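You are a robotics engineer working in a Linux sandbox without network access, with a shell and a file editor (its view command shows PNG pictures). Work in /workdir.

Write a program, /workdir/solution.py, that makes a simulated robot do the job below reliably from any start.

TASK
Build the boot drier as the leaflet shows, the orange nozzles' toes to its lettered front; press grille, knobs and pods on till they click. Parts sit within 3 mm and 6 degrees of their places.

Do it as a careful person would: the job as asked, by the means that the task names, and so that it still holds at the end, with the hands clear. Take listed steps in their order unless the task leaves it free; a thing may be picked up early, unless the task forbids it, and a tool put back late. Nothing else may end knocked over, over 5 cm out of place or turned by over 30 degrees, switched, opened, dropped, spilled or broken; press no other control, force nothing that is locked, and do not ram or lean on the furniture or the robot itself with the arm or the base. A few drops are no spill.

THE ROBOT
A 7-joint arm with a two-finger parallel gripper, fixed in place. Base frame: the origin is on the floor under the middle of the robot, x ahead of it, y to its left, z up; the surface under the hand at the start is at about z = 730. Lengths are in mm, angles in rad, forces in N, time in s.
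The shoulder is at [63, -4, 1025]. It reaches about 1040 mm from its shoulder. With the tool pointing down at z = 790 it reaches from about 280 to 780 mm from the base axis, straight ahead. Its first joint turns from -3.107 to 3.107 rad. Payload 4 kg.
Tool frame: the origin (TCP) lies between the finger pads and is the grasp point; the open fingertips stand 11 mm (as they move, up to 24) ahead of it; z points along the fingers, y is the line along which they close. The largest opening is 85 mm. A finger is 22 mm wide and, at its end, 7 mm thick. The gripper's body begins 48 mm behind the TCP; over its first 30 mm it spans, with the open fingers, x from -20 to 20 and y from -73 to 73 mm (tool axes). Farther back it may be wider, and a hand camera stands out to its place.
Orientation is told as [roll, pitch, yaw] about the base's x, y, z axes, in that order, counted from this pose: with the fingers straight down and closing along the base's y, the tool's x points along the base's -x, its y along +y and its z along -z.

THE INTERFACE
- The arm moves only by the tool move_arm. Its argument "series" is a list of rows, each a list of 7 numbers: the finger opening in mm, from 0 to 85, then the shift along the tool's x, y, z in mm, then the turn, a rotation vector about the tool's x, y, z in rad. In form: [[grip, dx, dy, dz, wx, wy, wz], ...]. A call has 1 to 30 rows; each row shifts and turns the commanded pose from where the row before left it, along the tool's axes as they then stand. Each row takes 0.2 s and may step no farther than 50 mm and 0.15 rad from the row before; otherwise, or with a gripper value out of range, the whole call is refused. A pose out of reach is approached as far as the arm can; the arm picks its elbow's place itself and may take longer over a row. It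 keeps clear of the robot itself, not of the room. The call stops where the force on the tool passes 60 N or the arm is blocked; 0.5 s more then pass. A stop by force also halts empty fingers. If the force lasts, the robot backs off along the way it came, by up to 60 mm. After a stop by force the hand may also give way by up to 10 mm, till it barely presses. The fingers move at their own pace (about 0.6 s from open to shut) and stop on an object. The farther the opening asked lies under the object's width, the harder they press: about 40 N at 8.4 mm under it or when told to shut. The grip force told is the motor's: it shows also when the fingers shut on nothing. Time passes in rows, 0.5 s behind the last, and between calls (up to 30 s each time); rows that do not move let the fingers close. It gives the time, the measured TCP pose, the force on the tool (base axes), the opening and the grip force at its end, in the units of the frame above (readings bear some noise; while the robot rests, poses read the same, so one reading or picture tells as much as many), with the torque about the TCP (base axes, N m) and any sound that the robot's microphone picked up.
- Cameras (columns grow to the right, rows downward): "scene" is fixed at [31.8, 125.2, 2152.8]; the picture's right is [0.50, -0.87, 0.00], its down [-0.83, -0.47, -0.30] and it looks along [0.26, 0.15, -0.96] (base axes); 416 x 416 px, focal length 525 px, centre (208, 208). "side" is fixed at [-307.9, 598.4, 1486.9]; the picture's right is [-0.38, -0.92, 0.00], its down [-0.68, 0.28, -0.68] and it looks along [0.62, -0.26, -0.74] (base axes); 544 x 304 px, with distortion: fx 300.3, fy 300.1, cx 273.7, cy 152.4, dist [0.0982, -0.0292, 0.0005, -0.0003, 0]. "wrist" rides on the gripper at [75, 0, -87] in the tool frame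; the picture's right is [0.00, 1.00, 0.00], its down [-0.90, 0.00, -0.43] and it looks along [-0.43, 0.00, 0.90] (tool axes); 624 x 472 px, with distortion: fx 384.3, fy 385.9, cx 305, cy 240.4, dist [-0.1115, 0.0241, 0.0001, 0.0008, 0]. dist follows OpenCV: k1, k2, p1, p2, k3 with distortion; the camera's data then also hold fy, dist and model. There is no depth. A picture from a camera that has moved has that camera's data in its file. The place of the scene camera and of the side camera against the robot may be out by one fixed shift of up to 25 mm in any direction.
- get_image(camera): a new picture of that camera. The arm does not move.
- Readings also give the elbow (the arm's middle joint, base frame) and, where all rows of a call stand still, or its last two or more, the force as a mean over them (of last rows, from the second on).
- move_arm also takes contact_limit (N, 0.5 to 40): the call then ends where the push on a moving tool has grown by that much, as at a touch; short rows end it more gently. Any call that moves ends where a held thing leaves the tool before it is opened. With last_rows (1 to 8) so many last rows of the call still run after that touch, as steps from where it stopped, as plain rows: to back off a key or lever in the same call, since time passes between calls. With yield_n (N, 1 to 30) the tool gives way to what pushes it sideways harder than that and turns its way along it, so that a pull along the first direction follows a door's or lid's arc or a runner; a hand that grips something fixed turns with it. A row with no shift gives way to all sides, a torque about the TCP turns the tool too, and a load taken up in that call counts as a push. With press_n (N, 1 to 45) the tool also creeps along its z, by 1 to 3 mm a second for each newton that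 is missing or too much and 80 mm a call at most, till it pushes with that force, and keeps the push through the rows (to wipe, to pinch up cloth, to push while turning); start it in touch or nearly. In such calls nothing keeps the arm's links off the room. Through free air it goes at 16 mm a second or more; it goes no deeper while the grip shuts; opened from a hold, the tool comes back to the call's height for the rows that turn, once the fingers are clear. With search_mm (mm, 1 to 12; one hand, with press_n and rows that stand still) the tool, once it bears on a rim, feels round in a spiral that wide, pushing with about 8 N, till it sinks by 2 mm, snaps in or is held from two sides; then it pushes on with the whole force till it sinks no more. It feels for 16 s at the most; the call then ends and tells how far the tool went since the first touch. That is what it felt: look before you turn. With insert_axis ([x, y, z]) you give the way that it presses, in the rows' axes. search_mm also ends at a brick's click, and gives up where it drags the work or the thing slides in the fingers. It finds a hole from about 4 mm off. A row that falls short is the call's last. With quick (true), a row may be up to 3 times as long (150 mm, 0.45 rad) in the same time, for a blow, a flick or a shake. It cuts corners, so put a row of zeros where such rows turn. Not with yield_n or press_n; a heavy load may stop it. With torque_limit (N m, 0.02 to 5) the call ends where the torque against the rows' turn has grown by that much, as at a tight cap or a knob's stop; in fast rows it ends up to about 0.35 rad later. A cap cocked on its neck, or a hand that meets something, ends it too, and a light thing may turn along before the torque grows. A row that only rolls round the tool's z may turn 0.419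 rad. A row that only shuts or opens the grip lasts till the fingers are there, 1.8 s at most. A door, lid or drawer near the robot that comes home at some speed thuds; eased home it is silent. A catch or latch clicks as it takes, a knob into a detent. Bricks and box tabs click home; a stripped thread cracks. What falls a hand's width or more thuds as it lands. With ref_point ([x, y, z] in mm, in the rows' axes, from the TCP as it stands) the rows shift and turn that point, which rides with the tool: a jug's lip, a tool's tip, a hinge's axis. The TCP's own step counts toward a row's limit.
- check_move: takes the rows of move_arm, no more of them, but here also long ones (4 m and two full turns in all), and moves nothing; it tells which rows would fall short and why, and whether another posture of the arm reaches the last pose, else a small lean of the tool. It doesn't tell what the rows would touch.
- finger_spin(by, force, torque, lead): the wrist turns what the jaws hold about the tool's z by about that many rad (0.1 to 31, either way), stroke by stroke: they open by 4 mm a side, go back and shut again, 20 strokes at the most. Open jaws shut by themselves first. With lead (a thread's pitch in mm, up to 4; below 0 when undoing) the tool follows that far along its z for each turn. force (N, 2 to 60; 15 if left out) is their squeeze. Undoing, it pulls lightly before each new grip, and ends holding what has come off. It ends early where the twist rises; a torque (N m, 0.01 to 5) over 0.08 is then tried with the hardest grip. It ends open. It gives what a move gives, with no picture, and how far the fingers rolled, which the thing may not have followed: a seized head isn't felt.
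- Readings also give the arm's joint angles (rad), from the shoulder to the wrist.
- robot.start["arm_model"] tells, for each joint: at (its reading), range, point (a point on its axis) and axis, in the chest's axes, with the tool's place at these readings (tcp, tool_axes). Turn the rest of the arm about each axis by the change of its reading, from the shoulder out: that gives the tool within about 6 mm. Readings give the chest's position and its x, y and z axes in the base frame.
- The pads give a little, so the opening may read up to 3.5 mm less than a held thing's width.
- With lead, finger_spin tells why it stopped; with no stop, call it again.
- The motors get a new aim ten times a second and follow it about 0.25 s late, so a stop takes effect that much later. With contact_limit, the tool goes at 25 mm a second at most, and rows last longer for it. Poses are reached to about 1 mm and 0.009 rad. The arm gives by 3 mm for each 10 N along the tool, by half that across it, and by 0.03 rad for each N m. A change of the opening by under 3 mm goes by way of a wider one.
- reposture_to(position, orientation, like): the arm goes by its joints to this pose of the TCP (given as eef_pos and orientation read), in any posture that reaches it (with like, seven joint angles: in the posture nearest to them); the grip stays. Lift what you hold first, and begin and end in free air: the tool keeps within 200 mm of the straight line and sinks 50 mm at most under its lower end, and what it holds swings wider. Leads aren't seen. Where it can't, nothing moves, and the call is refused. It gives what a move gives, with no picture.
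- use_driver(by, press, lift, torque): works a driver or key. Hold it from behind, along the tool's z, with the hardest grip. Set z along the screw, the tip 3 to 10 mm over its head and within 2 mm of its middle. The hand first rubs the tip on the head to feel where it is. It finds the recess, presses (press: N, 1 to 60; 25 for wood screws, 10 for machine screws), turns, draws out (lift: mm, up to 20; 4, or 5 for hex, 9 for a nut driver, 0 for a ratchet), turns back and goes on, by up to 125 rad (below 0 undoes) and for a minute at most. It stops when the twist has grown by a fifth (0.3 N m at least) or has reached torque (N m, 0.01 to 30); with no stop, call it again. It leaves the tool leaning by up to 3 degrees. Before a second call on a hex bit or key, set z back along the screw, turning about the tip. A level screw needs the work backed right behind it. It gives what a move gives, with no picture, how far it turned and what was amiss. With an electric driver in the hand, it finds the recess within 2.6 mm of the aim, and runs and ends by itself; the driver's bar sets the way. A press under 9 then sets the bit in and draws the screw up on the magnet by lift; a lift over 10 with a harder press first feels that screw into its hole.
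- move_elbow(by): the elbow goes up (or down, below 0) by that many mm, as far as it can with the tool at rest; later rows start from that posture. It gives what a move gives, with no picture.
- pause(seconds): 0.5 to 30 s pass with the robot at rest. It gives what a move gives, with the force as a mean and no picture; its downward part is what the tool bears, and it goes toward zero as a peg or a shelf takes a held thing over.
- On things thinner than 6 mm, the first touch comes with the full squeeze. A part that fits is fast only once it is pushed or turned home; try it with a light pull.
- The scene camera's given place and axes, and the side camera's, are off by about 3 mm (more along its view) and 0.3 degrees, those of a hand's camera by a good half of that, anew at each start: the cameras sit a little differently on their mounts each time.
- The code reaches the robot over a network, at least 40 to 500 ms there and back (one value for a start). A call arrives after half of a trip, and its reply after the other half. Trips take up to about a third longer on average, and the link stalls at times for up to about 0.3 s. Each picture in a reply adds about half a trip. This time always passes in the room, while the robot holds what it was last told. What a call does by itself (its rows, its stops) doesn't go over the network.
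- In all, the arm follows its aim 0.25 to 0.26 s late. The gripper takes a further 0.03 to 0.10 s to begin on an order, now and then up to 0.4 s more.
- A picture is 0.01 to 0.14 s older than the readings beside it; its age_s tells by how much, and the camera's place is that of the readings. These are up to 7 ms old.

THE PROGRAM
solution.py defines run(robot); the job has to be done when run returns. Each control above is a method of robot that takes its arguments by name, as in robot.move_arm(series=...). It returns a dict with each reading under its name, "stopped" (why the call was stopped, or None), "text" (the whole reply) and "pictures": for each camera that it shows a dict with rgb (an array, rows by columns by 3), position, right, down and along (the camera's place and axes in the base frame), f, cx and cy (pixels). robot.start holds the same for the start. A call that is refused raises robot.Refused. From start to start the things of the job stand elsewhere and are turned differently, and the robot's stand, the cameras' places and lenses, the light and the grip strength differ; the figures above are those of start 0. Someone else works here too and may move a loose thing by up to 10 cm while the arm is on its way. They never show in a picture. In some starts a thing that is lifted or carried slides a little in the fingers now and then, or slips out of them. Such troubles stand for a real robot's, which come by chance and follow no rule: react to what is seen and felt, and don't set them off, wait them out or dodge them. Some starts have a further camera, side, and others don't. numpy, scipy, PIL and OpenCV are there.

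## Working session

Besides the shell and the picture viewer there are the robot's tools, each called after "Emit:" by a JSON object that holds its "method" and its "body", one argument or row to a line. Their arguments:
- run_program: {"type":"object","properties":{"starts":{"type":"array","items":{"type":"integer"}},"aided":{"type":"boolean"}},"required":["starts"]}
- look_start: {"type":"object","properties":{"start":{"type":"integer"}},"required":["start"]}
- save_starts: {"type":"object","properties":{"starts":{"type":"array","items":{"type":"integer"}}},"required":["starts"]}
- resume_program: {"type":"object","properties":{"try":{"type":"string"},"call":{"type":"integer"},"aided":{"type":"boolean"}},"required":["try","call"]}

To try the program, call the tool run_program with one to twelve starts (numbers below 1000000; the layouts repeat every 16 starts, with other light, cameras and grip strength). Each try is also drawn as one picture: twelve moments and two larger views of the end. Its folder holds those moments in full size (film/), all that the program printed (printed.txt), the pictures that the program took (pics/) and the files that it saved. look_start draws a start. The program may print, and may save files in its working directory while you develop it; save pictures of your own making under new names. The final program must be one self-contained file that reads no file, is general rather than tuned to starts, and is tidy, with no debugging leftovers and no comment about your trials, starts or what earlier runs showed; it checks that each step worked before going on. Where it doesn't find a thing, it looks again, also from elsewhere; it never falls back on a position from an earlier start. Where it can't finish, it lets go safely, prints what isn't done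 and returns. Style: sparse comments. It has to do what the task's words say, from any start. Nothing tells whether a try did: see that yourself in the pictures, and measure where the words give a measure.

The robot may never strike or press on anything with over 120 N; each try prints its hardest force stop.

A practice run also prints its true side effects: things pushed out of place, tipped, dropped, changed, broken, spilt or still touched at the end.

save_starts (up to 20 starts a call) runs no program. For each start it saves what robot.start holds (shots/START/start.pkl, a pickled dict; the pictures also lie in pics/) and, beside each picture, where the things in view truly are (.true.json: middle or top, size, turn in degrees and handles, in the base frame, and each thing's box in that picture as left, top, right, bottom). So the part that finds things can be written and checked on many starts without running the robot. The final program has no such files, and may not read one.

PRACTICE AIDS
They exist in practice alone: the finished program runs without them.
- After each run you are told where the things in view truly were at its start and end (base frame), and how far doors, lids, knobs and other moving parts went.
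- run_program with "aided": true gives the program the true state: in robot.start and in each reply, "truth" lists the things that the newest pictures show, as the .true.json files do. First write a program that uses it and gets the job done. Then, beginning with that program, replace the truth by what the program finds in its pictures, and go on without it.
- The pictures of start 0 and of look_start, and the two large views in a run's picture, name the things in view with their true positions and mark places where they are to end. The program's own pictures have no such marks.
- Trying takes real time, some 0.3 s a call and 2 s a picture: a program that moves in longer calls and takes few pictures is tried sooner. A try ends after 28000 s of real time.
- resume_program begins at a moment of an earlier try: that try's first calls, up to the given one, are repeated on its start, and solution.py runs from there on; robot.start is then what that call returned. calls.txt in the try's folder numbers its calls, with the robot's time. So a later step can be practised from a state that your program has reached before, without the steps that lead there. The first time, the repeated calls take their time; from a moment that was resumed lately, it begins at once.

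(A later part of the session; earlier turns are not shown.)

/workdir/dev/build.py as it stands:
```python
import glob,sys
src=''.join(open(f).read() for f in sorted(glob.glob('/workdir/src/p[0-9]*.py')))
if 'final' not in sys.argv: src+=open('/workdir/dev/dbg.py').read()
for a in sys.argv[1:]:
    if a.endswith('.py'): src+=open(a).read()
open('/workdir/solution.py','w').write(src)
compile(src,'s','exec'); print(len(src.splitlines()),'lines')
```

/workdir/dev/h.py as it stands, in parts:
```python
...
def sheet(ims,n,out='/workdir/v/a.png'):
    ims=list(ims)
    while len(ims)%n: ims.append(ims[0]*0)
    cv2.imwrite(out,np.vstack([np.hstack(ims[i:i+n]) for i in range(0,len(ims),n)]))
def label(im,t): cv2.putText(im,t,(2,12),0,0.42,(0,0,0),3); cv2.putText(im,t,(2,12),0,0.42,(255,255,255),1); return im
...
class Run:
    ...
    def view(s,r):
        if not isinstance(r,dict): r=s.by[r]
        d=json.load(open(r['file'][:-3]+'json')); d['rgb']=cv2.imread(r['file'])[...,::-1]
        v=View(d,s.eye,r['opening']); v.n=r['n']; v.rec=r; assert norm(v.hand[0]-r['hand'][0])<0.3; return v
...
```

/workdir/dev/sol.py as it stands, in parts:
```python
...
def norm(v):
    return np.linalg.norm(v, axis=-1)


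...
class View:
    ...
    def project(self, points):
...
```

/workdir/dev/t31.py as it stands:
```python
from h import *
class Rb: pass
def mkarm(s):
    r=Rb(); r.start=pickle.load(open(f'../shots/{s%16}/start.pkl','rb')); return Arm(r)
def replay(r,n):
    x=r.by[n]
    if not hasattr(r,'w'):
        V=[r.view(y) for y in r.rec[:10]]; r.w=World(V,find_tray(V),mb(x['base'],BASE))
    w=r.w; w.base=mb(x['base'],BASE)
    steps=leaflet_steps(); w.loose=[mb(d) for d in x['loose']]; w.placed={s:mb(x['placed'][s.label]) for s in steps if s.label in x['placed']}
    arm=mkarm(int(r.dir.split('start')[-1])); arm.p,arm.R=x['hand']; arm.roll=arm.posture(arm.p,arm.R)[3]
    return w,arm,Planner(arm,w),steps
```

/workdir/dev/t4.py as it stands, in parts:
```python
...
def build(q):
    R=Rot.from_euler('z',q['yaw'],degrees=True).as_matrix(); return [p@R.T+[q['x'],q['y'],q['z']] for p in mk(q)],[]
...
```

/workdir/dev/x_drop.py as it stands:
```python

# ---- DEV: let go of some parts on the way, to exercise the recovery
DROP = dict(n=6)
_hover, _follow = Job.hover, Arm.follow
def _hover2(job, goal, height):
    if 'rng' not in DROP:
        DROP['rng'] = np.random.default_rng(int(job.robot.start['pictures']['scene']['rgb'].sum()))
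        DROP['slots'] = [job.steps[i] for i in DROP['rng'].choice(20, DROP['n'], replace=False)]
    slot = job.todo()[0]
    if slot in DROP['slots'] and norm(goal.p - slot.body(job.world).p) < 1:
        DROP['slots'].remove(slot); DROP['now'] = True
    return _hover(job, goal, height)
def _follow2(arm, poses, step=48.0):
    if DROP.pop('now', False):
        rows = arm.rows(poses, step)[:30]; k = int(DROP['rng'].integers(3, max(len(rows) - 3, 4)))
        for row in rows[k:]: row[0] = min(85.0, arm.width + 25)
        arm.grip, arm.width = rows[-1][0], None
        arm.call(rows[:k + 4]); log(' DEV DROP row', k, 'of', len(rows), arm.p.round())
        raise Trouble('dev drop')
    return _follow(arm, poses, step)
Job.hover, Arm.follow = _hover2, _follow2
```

```bash
cd /workdir
f() { grep -E "PRINT|DEV DROP|stock|examine|plan|NO PLAN|DRAG|MAKE|INSPECT|MOVE|press_n" runs/012_start$1/log.txt | grep -vE "plan .* tilt0 beta0" | cut -c1-${2:-200}; }; f 0 | head -42
```

```text
31 45s stock 20 of 20 []
41 69s  hold [ 0.11  0.04 28.04] vs plan [ 0.11  0.04 -0.84] vs seen [-0.36  0.07  0.  ] rot [0.2 0.2 0. ] sc0.74
43 75s  DEV DROP row 10 of 18 [420. 347. 879.]
43 75s PRINT blue knob: dev drop
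74 121s stock 20 of 20 []
74 121s  NO PLAN blue knob p[365.3 334.3 742.1] lean0.0 yaw-0.0 sc0.72
80 143s  DRAG [-30.   0.   0.]
91 168s  examine blue knob p[347.3 334.3 742.1] lean0.0 yaw-0.0 sc0.00 -> blue knob p[364.  335.1 760.7] lean173.2 yaw0.1 sc0.77
91 168s  NO PLAN blue knob p[364.  335.1 760.7] lean173.2 yaw0.1 sc0.77
98 190s  DRAG [-30.   0.   0.]
107 209s  examine blue knob p[346.  335.1 760.7] lean173.2 yaw0.1 sc0.00 -> blue knob p[363.7 334.9 761.2] lean173.9 yaw0.1 sc0.67
107 209s  NO PLAN blue knob p[363.7 334.9 761.2] lean173.9 yaw0.1 sc0.67
107 209s  MAKE ROOM extension p[369.  291.2 742.1] lean0.0 yaw-0.0 sc0.79
117 226s  hold [-0.59 -0.08 53.3 ] vs plan [-0.59 -0.08  0.04] vs seen [-0.22  0.71  0.  ] rot [ 0. -0.  0.] sc0.78
126 247s  plan blue knob p[363.7 334.9 761.2] lean173.9 yaw0.1 sc0.67 tilt6 beta180 op 46 roll2.9 VIA blue knob p[333.9 263.2 760.1] lean180.0 yaw-60.0 sc0.00
136 266s  hold [ 0.24 -0.11 17.57] vs plan [ 0.24 -0.11  0.68] vs seen [ 0.48 -0.02  0.05] rot [ 0.1 -0.2 -0.3] sc0.30
153 299s  examine blue knob p[333.3 263.6 762.6] lean180.0 yaw-60.0 sc0.00 -> blue knob p[334.2 264.2 761. ] lean173.6 yaw0.3 sc0.50
153 299s  plan blue knob p[334.2 264.2 761. ] lean173.6 yaw0.3 sc0.50 tilt47 beta128 op 46 roll3.2 VIA blue knob p[115.4 541.6 755.9] lean90.0 yaw-30.0 sc0.00
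163 322s  hold [-3.69  0.04 18.54] vs plan [ 1.07  0.04 -0.69] vs seen [ 1.12  1.46 -0.85] rot [ 0.2  0.4 -0.3] sc0.58
181 360s  examine blue knob p[115.7 541.6 762.2] lean89.9 yaw-89.4 sc0.00 -> blue knob p[118.  544.7 755.5] lean90.9 yaw-118.3 sc0.94
181 360s  plan blue knob p[118.  544.7 755.5] lean90.9 yaw-118.3 sc0.94 tilt8 beta82 op 46 roll4.1 VIA blue knob p[ 69.1 503.7 748.1] lean25.8 yaw0.0 sc0.00
192 383s  hold [-12.35   0.04  18.83] vs plan [-0.45  0.04  0.38] vs seen [-0.39  0.4  -0.02] rot [-0.2 -0.7  0.1] sc0.81
210 420s  examine blue knob p[ 69.4 504.3 747.1] lean25.7 yaw0.3 sc0.00 -> blue knob p[ 70.8 504.4 742. ] lean0.0 yaw0.0 sc0.97
220 437s  hold [-1.54  0.02 29.44] vs plan [-1.54  0.02  0.55] vs seen [-0.2   0.74  0.  ] rot [-0.2  0.3 -0.1] sc0.75
242 473s  hold [-2.2  -0.03 28.48] vs plan [-2.2  -0.03 -0.4 ] vs seen [-1.93  0.61 -0.01] rot [ 0.  -0.3 -0. ] sc0.44
244 479s  DEV DROP row 6 of 18 [217. 470. 878.]
244 479s PRINT red knob: dev drop
275 526s stock 19 of 19 ['red knob p[135.1 512.9 743.2] lean7.0 yaw0.1 sc0.86']
284 551s  examine red knob p[135.1 512.9 743.2] lean7.0 yaw0.1 sc0.86 -> red knob p[135.9 513.  761.1] lean174.1 yaw-0.4 sc0.77
284 551s  plan red knob p[135.9 513.  761.1] lean174.1 yaw-0.4 sc0.77 tilt39 beta135 op 46 roll5.6 VIA red knob p[368.6 225.3 755.9] lean90.0 yaw-30.0 sc0.00
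294 572s  hold [ 4.34  0.01 16.16] vs plan [0.09 0.01 0.51] vs seen [-0.47  0.08 -0.53] rot [0.2 0.  0.2] sc0.74
312 611s  examine red knob p[367.2 225.4 757.1] lean90.4 yaw174.8 sc0.00 -> red knob p[363.5 222.1 754.8] lean86.5 yaw57.3 sc1.00
312 611s  plan red knob p[363.5 222.1 754.8] lean86.5 yaw57.3 sc1.00 tilt27 beta60 op 46 roll5.8 VIA red knob p[360.3 238.3 748.1] lean25.8 yaw-60.0 sc0.00
322 630s  hold [10.68 -0.03 22.83] vs plan [ 0.28 -0.03 -0.06] vs seen [-0.42 -0.07 -0.17] rot [ 0. -0. -0.] sc0.94
340 667s  examine red knob p[359.9 239.  747.6] lean25.6 yaw-60.2 sc0.00 -> red knob p[359.9 240.7 742. ] lean0.0 yaw0.0 sc1.00
350 685s  hold [ 0.11 -0.01 29.43] vs plan [ 0.11 -0.01  0.54] vs seen [ 0.24 -0.05 -0.  ] rot [ 0.2  0.1 -0.2] sc0.74
372 718s  hold [-1.03 -0.01 34.62] vs plan [-1.03 -0.01  0.52] vs seen [-0.03 -0.71  0.  ] rot [-0.3  0.2 -0.2] sc0.78
374 724s  DEV DROP row 6 of 14 [426. 425. 884.]
374 724s PRINT filter: dev drop
405 771s stock 18 of 18 ['filter p[301.9 483.2 816.6] lean1.2 yaw72.3 sc1.00']
414 794s PRINT filter: the filter is not where it was
445 843s stock 18 of 18 ['filter p[301.7 483.3 816.4] lean1.9 yaw71.6 sc1.00']
```

```bash
cd /workdir/dev; cat > t35.py <<'E'
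from t31 import *
def crop(v,p,half=40,size=200):
    c=v.project(np.array(p,float)); k=size/2/(half*384/norm(v.given-p)); im=v.rgb[...,::-1].copy()
    return label(cv2.warpAffine(im,np.array([[-k,0,size/2+k*c[0]],[0,-k,size/2+k*c[1]]]),(size,size),flags=cv2.INTER_CUBIC),str(v.n))
def views(r,a,b): return [r.view(x) for x in r.rec if a<=x['n']<=b]
if __name__=='__main__':
    r=Run('012_start0'); ims=[]
    for a,b,p in ((81,91,[364,335,752]),(143,153,[334,264,752]),(276,284,[136,513,752]),(330,340,[360,240,752]),(406,414,[302,483,826])):
        ims+=[crop(v,p,30) for v in views(r,a,b)][-3:]
    sheet(ims,6)
E
python t35.py; cd ..; f() { grep -E "PRINT|DEV DROP|stock|examine|  plan|NO PLAN|DRAG|MAKE|INSPECT|MOVE|press_n" runs/012_start$1/log.txt | grep -vE "plan .* tilt0 beta0" | cut -c1-${2:-170}; }; f 1 | head -48
```

```text
31 42s stock 20 of 20 ['pod p[194.6 444.1 740.2] lean2.4 yaw-0.2 sc0.83']
40 64s  examine blue knob p[658.6 213.5 742.3] lean0.0 yaw0.0 sc1.00 -> blue knob p[658.7 213.2 742.2] lean0.0 yaw-0.0 sc0.97
40 64s  plan blue knob p[658.7 213.2 742.2] lean0.0 yaw-0.0 sc0.97 tilt15 beta15 op 46 roll4.8 
74 120s  DEV DROP row 14 of 30 [217. 546. 878.]
74 120s PRINT red knob: dev drop
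105 164s stock 19 of 19 ['red knob p[183.7 567.9 796.2] lean0.9 yaw-0.0 sc1.00']
114 185s  examine red knob p[183.7 567.9 796.2] lean0.9 yaw-0.0 sc1.00 -> red knob p[184.4 567.4 796.6] lean2.0 yaw0.0 sc0.99
114 185s  plan red knob p[184.4 567.4 796.6] lean2.0 yaw0.0 sc0.99 tilt2 beta0 op 46 roll4.9 
136 219s    . {'press_n': 10, 'search_mm': 5, 'insert_axis': [0.011999712002073592, -0.001999854668490924, 0.9999260010086609]} [282.7, 484.5, 826.5] F [-0.3, -0.2, -0.4]
152 252s  examine filter p[  9.4 470.9 730.3] lean0.0 yaw0.1 sc0.85 -> filter p[ 14.1 473.7 738.1] lean30.1 yaw-39.0 sc1.00
152 252s  plan filter p[ 14.1 473.7 738.1] lean30.1 yaw-39.0 sc1.00 tilt30 beta0 op 54 roll3.9 
174 296s    . {'press_n': 10, 'search_mm': 5, 'insert_axis': [-0.004999979166692708, 0.0029999580001363996, 0.9999830000856662]} [355.4, 492.5, 830.2] F [0.5, -0.4, 1.3] 
202 337s    . {'press_n': 10, 'search_mm': 5, 'insert_axis': [-0.003999989333341866, 0.0029999715000700246, 0.9999875000500413]} [293.1, 632.9, 838.7] F [0.7, -1.5, 0.8] 
220 366s  DEV DROP row 19 of 30 [432. 406. 890.]
220 366s PRINT right pod: dev drop
251 408s stock 16 of 16 []
295 485s    . {'press_n': 10, 'search_mm': 5, 'insert_axis': [-0.003999989333341865, -0.008999806501560067, 0.9999515006080381]} [357.5, 492.0, 824.5] F [-0.4, 0.6, 1.2] 
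346 558s  plan riser p[128.5 806.2 742.3] lean0.0 yaw0.0 sc0.86 tilt23 beta22 op 52.6 roll3.3 
358 582s  DEV DROP row 18 of 27 [222. 570. 922.]
358 582s PRINT front left riser: dev drop
389 624s stock 12 of 12 ['cone p[119.6 734.3 767.8] lean101.6 yaw-142.9 sc0.99', 'riser p[169.9 571.4 762.8] lean93.2 yaw-124.6 sc0.90']
389 624s  plan riser p[751.  315.1 730.3] lean0.0 yaw0.0 sc0.73 tilt15 beta15 op 52.6 roll3.6 
421 693s  examine riser p[169.9 571.4 762.8] lean93.2 yaw-124.6 sc0.90 -> riser p[175.  568.3 761.4] lean91.2 yaw-124.1 sc0.58
421 693s  plan riser p[175.  568.3 761.4] lean91.2 yaw-124.1 sc0.58 tilt24 beta68 op 52.6 roll0.8 VIA riser p[199.7 394.5 745.7] lean10.0 yaw-30.0 sc0.00
424 699s PRINT front right riser: the riser is not where it was
455 743s stock 11 of 11 ['cone p[119.4 734.4 767.2] lean101.2 yaw-142.8 sc1.00', 'riser p[169.6 571.5 763.2] lean93.8 yaw-124.6 sc0.88']
465 778s  examine riser p[169.6 571.5 763.2] lean93.8 yaw-124.6 sc0.88 -> riser p[170.5 571.1 761.7] lean92.0 yaw-124.4 sc0.82
465 778s  plan riser p[170.5 571.1 761.7] lean92.0 yaw-124.4 sc0.82 tilt25 beta68 op 52.6 roll0.8 VIA riser p[199.7 394.5 745.7] lean10.0 yaw-30.0 sc0.00
494 841s  examine riser p[200.5 392.5 745.2] lean9.8 yaw-29.7 sc0.00 -> riser p[197.8 394.5 742.1] lean0.0 yaw-0.0 sc0.84
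553 945s  examine cup p[401.7 133.8 742.3] lean0.0 yaw-0.0 sc0.97 -> cup p[401.8 133.6 742. ] lean0.0 yaw-0.0 sc1.00
656 1115s  plan extension p[177.9 756.1 742.3] lean0.0 yaw-0.0 sc0.85 tilt15 beta15 op 52.6 roll2.7 
690 1175s  DEV DROP row 14 of 25 [295. 517. 964.]
690 1175s PRINT left cone: dev drop
721 1217s stock 4 of 4 ['cone p[119.5 734.8 766.4] lean101.3 yaw-142.8 sc1.00', 'cone p[464.3 415.2 821.1] lean100.8 yaw-72.4 sc0.98']
731 1247s  examine cone p[464.3 415.2 821.1] lean100.8 yaw-72.4 sc0.98 -> cone p[464.2 414.4 821.4] lean101.7 yaw-72.8 sc0.94
731 1247s  plan cone p[464.2 414.4 821.4] lean101.7 yaw-72.8 sc0.94 tilt29 beta105 op 49 roll3.5 VIA cone p[496.4 200.4 765.9] lean100.0 yaw-30.0 sc0.00
760 1303s  examine cone p[493.4 199.5 764.6] lean99.7 yaw-29.6 sc0.00 -> cone p[491.5 197.5 766.1] lean101.0 yaw-121.1 sc0.95
771 1331s  examine cone p[119.5 734.8 766.4] lean101.3 yaw-142.8 sc1.00 -> cone p[120.3 734.1 766.1] lean100.5 yaw-142.3 sc0.98
771 1331s  plan cone p[491.5 197.5 766.1] lean101.0 yaw-121.1 sc0.95 tilt49 beta52 op 57 roll3.4 VIA cone p[503.8 254.9 746.2] lean11.4 yaw-90.0 sc0.00
799 1389s  examine cone p[504.6 254.5 745.8] lean11.4 yaw-90.0 sc0.00 -> cone p[504.8 254.5 742.3] lean0.0 yaw-0.0 sc0.83
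822 1427s  plan cone p[120.3 734.1 766.1] lean100.5 yaw-142.3 sc0.98 tilt20 beta120 op 57 roll1.0 VIA cone p[ 58.8 495.4 765.9] lean100.0 yaw150.0 sc0.00
851 1488s  examine cone p[ 59.1 494.5 765.3] lean99.8 yaw150.0 sc0.00 -> cone p[ 56.  491.  765.9] lean101.1 yaw61.5 sc0.96
851 1488s  plan cone p[ 56.  491.  765.9] lean101.1 yaw61.5 sc0.96 tilt49 beta52 op 57 roll2.7 VIA cone p[ 85.6 475.2 746.2] lean11.4 yaw180.0 sc0.00
879 1548s  examine cone p[ 83.  475.3 744.9] lean11.5 yaw-179.9 sc0.00 -> cone p[ 82.5 475.4 742.3] lean0.0 yaw0.0 sc0.90
901 1582s  plan boot p[ 40.7 721.3 742.3] lean0.0 yaw-134.8 sc0.79 tilt7 beta7 op 58 roll2.3 
913 1604s  DEV DROP row 5 of 19 [ 150.  681. 1040.]
913 1604s PRINT left boot: dev drop
944 1648s stock 2 of 2 ['boot p[ 47.4 635.1 762.1] lean90.0 yaw-146.8 sc0.88']
```

View /workdir/v/a.png

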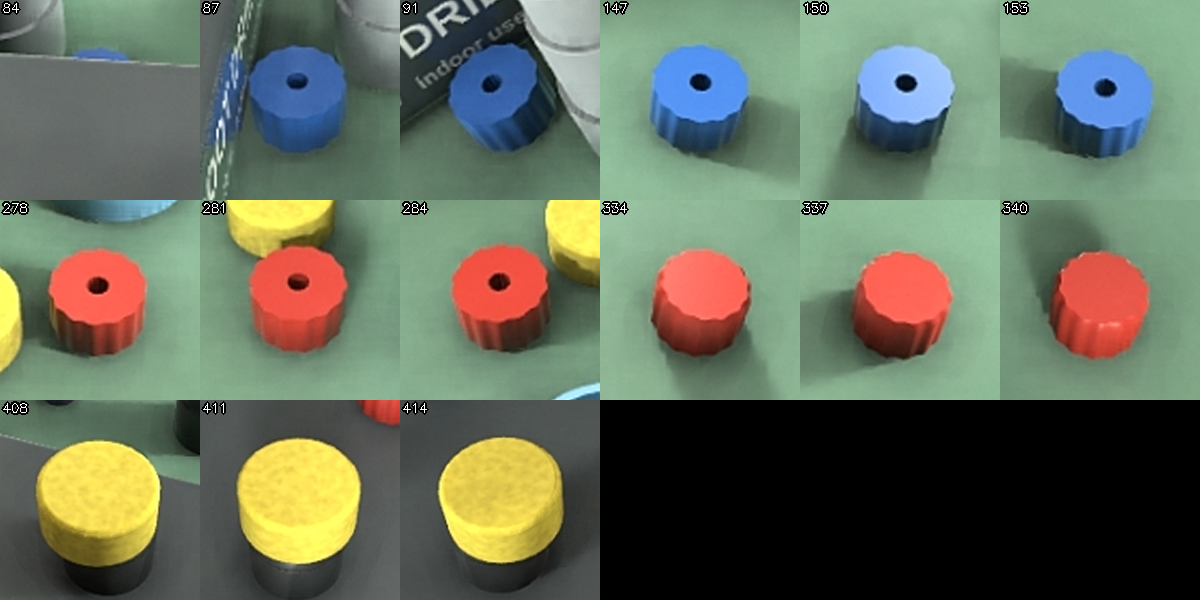

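```bash
cd /workdir; awk '$1>=75 && $1<=98' runs/012_start0/log.txt | cut -c1-150;  f() { grep -E "PRINT|DEV DROP|stock|examine|  plan|NO PLAN|DRAG|MAKE|INSPECT|MOVE|press_n" runs/012_start$1/log.txt | grep -vE "plan .* tilt0 beta0" | sed -E 's/ yaw-?[0-9.]+//g; s/.insert_axis.: \[[^]]*\]//; s/\.[0-9]+ / /g' | cut -c1-${2:-140}; }; echo; f 1 | sed -n 49,58p; echo;  f 10 | head -44
```

```text
78 139s    . {'contact_limit': 3} [361.8, 338.0, 784.6] F [0.4, -1.4, 1.0] op 0.0  stopped in row 6: the force on the tool changed by as much as was a
80 143s  DRAG [-30.   0.   0.]
80 143s == blue knob
91 168s  examine blue knob p[347.3 334.3 742.1] lean0.0 yaw-0.0 sc0.00 -> blue knob p[364.  335.1 760.7] lean173.2 yaw0.1 sc0.77
91 168s  NO PLAN blue knob p[364.  335.1 760.7] lean173.2 yaw0.1 sc0.77
96 186s    . {'contact_limit': 3} [364.8, 334.4, 791.7] F [0.0, 0.1, 0.2] op 0.0  stopped in row 4: the force on the tool changed by as much as was as
98 190s  DRAG [-30.   0.   0.]
98 190s == blue knob

944 1648s  plan boot p[573 156 742.3] lean0 sc1 tilt8 beta7 op 58 roll5 
975 1703s  examine boot p[ 47 635 762.1] lean90 sc0 -> boot p[ 47 635.  761.5] lean90 sc0.91
975 1703s  plan boot p[ 47 635.  761.5] lean90 sc0 tilt38 beta52 op 57 roll2 VIA boot p[ 37 531 742.3] lean0 sc0.00
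1003 1761s  examine boot p[ 36 532 741.7] lean0 sc0 -> boot p[ 36 532 742.2] lean0 sc0.96
1015 1784s  DEV DROP row 7 of 24 [ 143.  544. 1088.]
1015 1784s PRINT right boot: dev drop
1110 1934s stock 0 of 1 []
1110 1934s PRINT right boot: no boot is to be seen
1205 2088s stock 0 of 1 []
1205 2088s PRINT right boot: no boot is to be seen

31 41s stock 20 of 20 ['extension p[ 477 -398  751.9] lean95 sc1.00', 'riser p[ 685 -169  751.1] lean93 sc0.97']
131 200s  DEV DROP row 7 of 30 [436. -37. 891.]
131 200s PRINT right pod: dev drop
162 242s stock 16 of 16 ['extension p[ 477 -399.   752.1] lean95 sc1.00', 'riser p[ 685 -169  750.4] lean93 sc0.98', 'pod p[410 -36 742.2] l
172 277s  examine pod p[410 -36 742.2] lean0 sc0 -> pod p[410 -36.  742.1] lean0 sc0.82
204 332s PRINT grille: the fingers missed the grille
236 375s stock 15 of 15 ['extension p[ 477 -399.   752.1] lean95 sc1.00', 'riser p[ 685 -169  750.7] lean93 sc0.97']
257 423s    . {'press_n': 10, 'search_mm': 5, } [549.9, 95.2, 822.7] F [-0.6, -1.1, -0.2] op 52 snap stopped in row 2: it sank and bears aga
308 500s  plan riser p[611 479 742.2] lean0 sc0 tilt8 beta7 op 52 roll3 
320 522s  DEV DROP row 10 of 24 [554. 309. 922.]
320 522s PRINT front left riser: dev drop
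351 566s stock 12 of 12 ['extension p[ 477 -399  751.4] lean95 sc1.00', 'riser p[ 685.  -169  750.8] lean92 sc0.97', 'riser p[546 299 762.4]
361 599s  examine riser p[546 299 762.4] lean92 sc0 -> riser p[546 299 762.7] lean92 sc0.88
371 623s  examine riser p[ 685.  -169  750.8] lean92 sc0 -> riser p[ 685.  -169  750.4] lean93 sc0.96
371 623s  plan riser p[546 299 762.7] lean92 sc0 tilt48 beta45 op 52 roll3 VIA riser p[366 353 745.6] lean10 sc0.00
400 690s  examine riser p[367 354 745.3] lean10 sc0 -> riser p[367 354 742.2] lean0 sc0.90
423 727s  plan riser p[ 685.  -169  750.4] lean93 sc0 tilt12 beta105 op 57 roll3 VIA riser p[374.  301 763.2] lean92 sc0.00
452 786s  examine riser p[373 301 762. ] lean92 sc0 -> riser p[374 302 762.3] lean92 sc0.92
452 786s  plan riser p[374 302 762.3] lean92 sc0 tilt25 beta68 op 52 roll3 VIA riser p[369 356 745.6] lean10 sc0.00
481 843s  examine riser p[368 357.  744.1] lean9 sc0 -> riser p[368 357 742.1] lean0 sc0.90
512 892s  examine cup p[331 120 742.2] lean0 sc1 -> cup p[331 121 742. ] lean0 sc1.00
512 892s  plan cup p[331 121 742. ] lean0 sc1 tilt8 beta8 op 76 roll3 
524 918s  DEV DROP row 22 of 30 [598. 163. 953.]
524 918s PRINT rear left cup: dev drop
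555 960s stock 10 of 10 ['extension p[ 477 -399.   751.8] lean95 sc1.00']
555 960s  plan cup p[550 157.  797.1] lean0 sc0 tilt15 beta15 op 64 roll4 
591 1027s  examine cup p[316 -77 742.2] lean0 sc1 -> cup p[316 -77.  742.1] lean0 sc1.00
591 1027s  plan cup p[316 -77.  742.1] lean0 sc1 tilt8 beta8 op 76 roll3 
683 1180s  DEV DROP row 3 of 30 [617. 388. 979.]
683 1180s PRINT left extension: dev drop
714 1224s stock 6 of 6 ['extension p[ 477 -399  751.3] lean95 sc1.00']
739 1272s PRINT right extension: there is no clear way
770 1315s stock 5 of 5 ['extension p[ 477 -398  752.2] lean95 sc1.00']
779 1339s  examine extension p[ 477 -398  752.2] lean95 sc1 -> extension p[ 477 -399  751.5] lean95 sc0.96
779 1339s  plan extension p[ 477 -399  751.5] lean95 sc0 tilt3 beta98 op 52 roll5 VIA extension p[ 335 -303  764.9] lean95 sc0.00
808 1405s  examine extension p[ 334 -304  763.7] lean95 sc0 -> extension p[ 332 -304  763.3] lean94 sc0.98
808 1405s  plan extension p[ 332 -304  763.3] lean94 sc0 tilt27 beta68 op 52 roll0 VIA extension p[ 358.  -264.   746.4] lean12 sc0.00
837 1465s  examine extension p[ 356 -264  745.8] lean12 sc0 -> extension p[ 357.  -264  741.9] lean0 sc0.79
871 1524s  DEV DROP row 23 of 30 [ 508.  226. 1012.]
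871 1524s PRINT left cone: dev drop
966 1667s stock 3 of 4 []
988 1710s PRINT right cone: no cone is to be seen
1083 1855s stock 2 of 3 []
1083 1855s PRINT right cone: no cone is to be seen
```

```bash
cd /workdir; ls; wc -l src/*; ls runs | tail -20
```

```text
dev
pics
runs
shots
solution.py
src
src_011
start0
v
  243 src/p1_shapes.py
  294 src/p2_vision.py
  367 src/p3_find.py
  167 src/p4_move.py
  295 src/p5_plan.py
  417 src/p6_job.py
 1783 total
008_start26
008_start27
008_start28
008_start29
008_start30
008_start31
009_start0
009_start2
009_start4
009_start6
010_start0
011_start13
011_start2
011_start3
012_start0
012_start1
012_start10
012_start15
012_start5
012_start7
```

```bash
cd /workdir; cat src/p1*
```

```text
"""Builds the boot drier: surveys the table with the wrist camera, then picks, fits and checks each part."""
import collections
import copy
import functools
import itertools

import cv2
import numpy as np
from scipy import ndimage
from scipy.spatial.transform import Rotation

X, Y, Z = np.eye(3)
TAU = 2 * np.pi


def turn(vector):
    return Rotation.from_rotvec(vector).as_matrix()


def rotvec(R):
    return Rotation.from_matrix(R).as_rotvec()


def norm(v):
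    return np.linalg.norm(v, axis=-1)


def cross(a, b):
    return a[..., [1, 2, 0]] * b[..., [2, 0, 1]] - a[..., [2, 0, 1]] * b[..., [1, 2, 0]]


def angle(a, b):
    return np.arctan2(norm(cross(a, b)), (a * b).sum(-1))


def wrap(a):
    return (a + np.pi) % TAU - np.pi


def joined(records):
    return [np.concatenate(column) for column in zip(*records)]


def grid(*axes):
    return np.stack(np.meshgrid(*axes, indexing='ij'), -1).reshape(-1, len(axes)).astype(float)


# ---------------------------------------------------------------- shapes

CIRCLE = np.array([[np.cos(a), np.sin(a), 0] for a in np.arange(48) * TAU / 48])


def ring(r, z, at=(0, 0)):
    return CIRCLE * r + [at[0], at[1], z]


def lathe(*profile, at=(0, 0)):
    return np.vstack([ring(r, z, at) for r, z in profile])


def cylinder(r, z0, z1, at=(0, 0)):
    """A solid is (middle, half sizes, radius): a box whose upright edges are rounded."""
    return np.array([at[0], at[1], (z0 + z1) / 2]), np.array([0, 0, (z1 - z0) / 2]), r


def box(x0, x1, y0, y1, z0, z1, r=0.0):
    low, high = np.array([x0, y0, z0], float), np.array([x1, y1, z1], float)
    return (low + high) / 2, (high - low) / 2 - [r, r, 0], r


class Shape:
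    """Convex pieces give the silhouette, marks are (curve, side it shows to[, rim it shows through])."""

    def __init__(self, pieces, solids, marks=(), colour='stud'):
        self.pieces, self.solids, self.marks, self.colour = pieces, solids, list(marks), colour
        self.imprint = None


class Kind(Shape):
    """A part with its foot at the origin.

    grips: (height on the axis, width, reach of the fingertips past that point), the best first.
    rings: (height, dark radii, light radii) of the pattern that tells one end from the other.
    droop: how far its axis dips when it lies.
    """

    def __init__(self, name, colour, pieces, solids, marks, grips, clicks=False, round_=True, rings=None, droop=0.0):
        super().__init__(pieces, solids, marks, colour)
        self.name, self.grips, self.clicks, self.round, self.rings = name, grips, clicks, round_, rings
        self.lying = np.pi / 2 + droop
        self.height = max(p[:, 2].max() for p in pieces)
        self.radius, self.corners = solids[0][2], np.vstack(pieces)[::4]


def pipe(name, colour, height, sites, droop):
    neck = height - 20
    return Kind(name, colour,
                [lathe((19.5, 0), (19.5, 25)), lathe((17.3, 25), (17.3, neck)),
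                 lathe((15.4, neck), (15.4, height - 1.5), (14, height))],
                [cylinder(19.5, 0, 25), cylinder(17.3, 25, neck), cylinder(15.4, neck, height)],
                [(ring(12, height), 1), (ring(16, 0), -1)],
                [(site, 34.6, 12) for site in sites] + [(11, 39, 8), (height - 8, 30.8, 6)], droop=droop)


def knob(name, colour):
    return Kind(name, colour, [lathe((13.8, 0), (13.8, 17), (12.8, 18))], [cylinder(14, 0, 18)],
                [(ring(13, 18), 1), (ring(14, 0), -1)], [(12, 28, 7), (6, 28, 7)], clicks=True,
                rings=(0, [0.5, 1.5], [5.5, 7]))


def boot_head():
    sections = zip([-35.4, -33.1, -26.5, -15, 2.3, 21.5, 39, 50.3, 56.9, 59.4],
                   [6.5, 11.9, 16, 19, 20.3, 19.9, 18, 14.8, 10.9, 7],
                   [4.5, 10.3, 13.6, 14.6, 13.8, 12.3, 9.6, 7.1, 5, 3.3])
    return np.vstack([np.c_[np.full(48, x), CIRCLE[:, 0] * w, 51.9 + 0.1 * x + CIRCLE[:, 1] * h]
                      for x, w, h in sections])


BLUE_KNOB, RED_KNOB = knob('blue knob', 'blue'), knob('red knob', 'red')
FILTER = Kind('filter', 'yellow', [lathe((17.4, 0), (18.2, 1), (18.2, 17), (17.4, 18))], [cylinder(18.2, 0, 18)],
              [(ring(17.7, 17.7), 1), (ring(17.7, 0.3), -1)], [(15, 36, 4), (9, 36, 4)])
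POD = Kind('pod', 'purple', [lathe((10, 0), (11, 1), (11, 31), (10, 32))], [cylinder(11, 0, 32)],
           [(ring(10.4, 31.3), 1), (ring(10.4, 0.7), -1)], [(22, 22, 5), (10, 22, 5)], clicks=True,
           rings=(32, [2.4, 5.9], [4.2, 8.2]))
GRILLE = Kind('grille', 'pale', [lathe((26, 0), (26, 21), (25, 22))], [cylinder(26, 0, 22)],
              [(ring(25.8, 21), 1), (ring(26, 0), -1)], [(13, 52, 7), (7, 52, 7)], clicks=True,
              rings=(22, [5, 10, 15, 20], [7.5, 12.5, 17.5, 22.5]))
RISER = pipe('riser', 'black', 95, (60, 40), 0.05)
EXTENSION = pipe('extension', 'grey', 75, (42,), 0.1)
CUP = Kind('cup', 'sky', [lathe((29, 0), (29, 16))], [cylinder(29, 0, 16)],
           [(ring(29, 16), 1), (ring(26.1, 16), 1), (ring(18, 3), 1, ring(26.1, 16)), (ring(29, 0), -1),
            (ring(18, 0), -1)], [(12, 58, 6), (4, 58, 6)])
CONE = Kind('cone', 'pale', [lathe((19.5, 0), (19.5, 25)), lathe((18.4, 25), (10, 76), (7.3, 79), (3, 82))],
            [cylinder(19.5, 0, 25), cylinder(18.4, 25, 45), cylinder(15, 45, 65), cylinder(12, 65, 82)],
            [], [(20, 39, 6), (10, 39, 6)], droop=0.175)
BOOT = Kind('boot', 'orange', [lathe((19.5, 0), (19.5, 25)), lathe((17.1, 25), (17.1, 48)), boot_head()],
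            [cylinder(19.5, 0, 25), cylinder(17.1, 25, 45), box(-32, 26, -14, 14, 38, 47, 13),
             box(-35, 34, -20, 20, 47, 66, 19), box(10, 60, -17, 17, 48, 66, 16)],
            [], [(52, 40, 12), (14, 39, 8), (9, 39, 4)], round_=False)

# The base's frame: origin on its top in the middle of the filter ring, the lettered front toward -y.
FRONT, REAR = [(-135, -45), (135, -45)], [(-70, 48), (70, 48)]
SOCKETS, HEAT, TIME = [(-145, 55), (145, 55)], (-48, -58), (48, -58)
BASE_HEIGHT, TRAY_HEIGHT, TABLE_Z = 55, 12, 730
# Studs as (radius, height, radius of the top, bore, place).
STUDS = ([(15.2, 19, 13.3, 12, at) for at in FRONT + REAR] + [(15.6, 10.8, 14.4, 11.3, at) for at in SOCKETS]
         + [(22, 8.4, 21, 19, (0, 0))])
BASE = Shape([lathe((r, -0.6), (r, h + 1.5 * (top - r)), (top, h), at=at) for r, h, top, _, at in STUDS],
             [box(-175, 175, -85, 85, -BASE_HEIGHT, 0), cylinder(3, 0, 12, HEAT), cylinder(3, 0, 12, TIME)]
             + [cylinder(r, 0, h + 0.8, at) for r, h, _, _, at in STUDS],
             [(ring(bore, h, at), 1) for _, h, _, bore, at in STUDS])


class Body:
    """A shape at a pose."""

    def __init__(self, shape, p, R=np.eye(3)):
        self.shape, self.p, self.R = shape, np.array(p, float), np.array(R, float)
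        self.score, self.examined = 0.0, False

    def world(self, points):
        return np.asarray(points) @ self.R.T + self.p

    def local(self, points):
        return (points - self.p) @ self.R

    def carried(self, p, R):
        """This body, given in a frame, with that frame at a pose."""
        return Body(self.shape, p + R @ self.p, R @ self.R)

    def seen_from(self, p, R):
        return Body(self.shape, (self.p - p) @ R, R.T @ self.R)

    def holder(self, hold):
        """The pose of the frame in which this body has the pose of hold."""
        R = self.R @ hold.R.T
        return self.p - R @ hold.p, R

    @property
    def middle(self):
        return self.world(Z * self.shape.height / 2)

    @property
    def lean(self):
        return angle(self.R[:, 2], Z)

    def distance(self, points):
        (x, y, z), best = np.moveaxis(self.local(points), -1, 0).copy(), np.inf
        for middle, half, r in self.shape.solids:
            dx, dy, dz = np.abs(x - middle[0]) - half[0], np.abs(y - middle[1]) - half[1], np.abs(z - middle[2]) - half[2]
            side = np.sqrt(np.maximum(dx, 0) ** 2 + np.maximum(dy, 0) ** 2) + np.minimum(np.maximum(dx, dy), 0) - r
            outside = np.sqrt(np.maximum(side, 0) ** 2 + np.maximum(dz, 0) ** 2)
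            best = np.minimum(best, outside + np.minimum(np.maximum(side, dz), 0))
        return best


def distance(bodies, points):
    best = np.full(points.shape[:-1], 1e3)
    for body in bodies:
        best = np.minimum(best, body.distance(points))
    return best


# ---------------------------------------------------------------- the hand

DOWN = np.diag([-1.0, 1.0, -1.0])
CAMERA, SIGHT = np.array([75, 0, -86.6]), turn(Y * -0.4455) @ Z
CAMERA_AXES = np.array([Y, cross(SIGHT, Y), SIGHT])
# The light strips on the sides of the fully open fingers.
STRIPS = Shape([grid([11], [side * 44, side * 49], [-26.7, 6.9]) for side in (-1, 1)], [], colour='steel')


def tip_ahead(opening):
    return 24.6 - 57.15 + np.sqrt(57.15 ** 2 - (opening / 2 - 5) ** 2)


def finger_sections(opening):
    """The convex pieces of one finger as (half width along x, outline in the tool's y and z)."""
    y, z = opening / 2, tip_ahead(opening)
    return [(11, np.array([(y, z), (y + 7, z), (y + 13, z - 18), (y + 15, z - 38), (y, z - 38)])),
            (14, np.array([(y + 4, z - 34), (y + 16, z - 34), (y + 31, z - 48), (y + 31, z - 58), (y + 4, z - 50)])),
            (20, np.array([(y + 31, z - 46), (y + 19, z - 46), (8, -72), (8, -90), (66, -90)]))]


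def finger_pieces(opening):
    return [np.array([(sx * half, sy * y, z) for y, z in section for sx in (-1, 1)])
            for half, section in finger_sections(opening) for sy in (-1, 1)]


@functools.lru_cache(maxsize=None)
def hand_points(opening, width):
    """Points on the hand and wrist at an opening; the tips stand as far ahead as they will on that width."""
    points = [grid(np.linspace(-20, 20, 5), np.linspace(-20, 20, 5), [-48]),
              grid([52, 76, 100], np.linspace(-44, 44, 5), [-76, -122])]
    points += [ring(r, z)[::4] for r, z in [(38, -75), (38, -110)] + [(48, z) for z in range(-150, -380, -45)]]
    for (half, section), step in zip(finger_sections(opening), (7, 12, 18)):
        rim = np.vstack([np.linspace(a, b, int(norm(b - a) / step) + 1, endpoint=False)
                         for a, b in zip(section, np.roll(section, -1, 0))])
        rim[:, 1] += tip_ahead(width) - tip_ahead(opening)
        for x, side in grid(np.linspace(-half, half, 5 if step == 7 else 3), [-1, 1]):
            points.append(np.c_[np.full(len(rim), x), rim * [side, 1]])
    return np.vstack(points)
```

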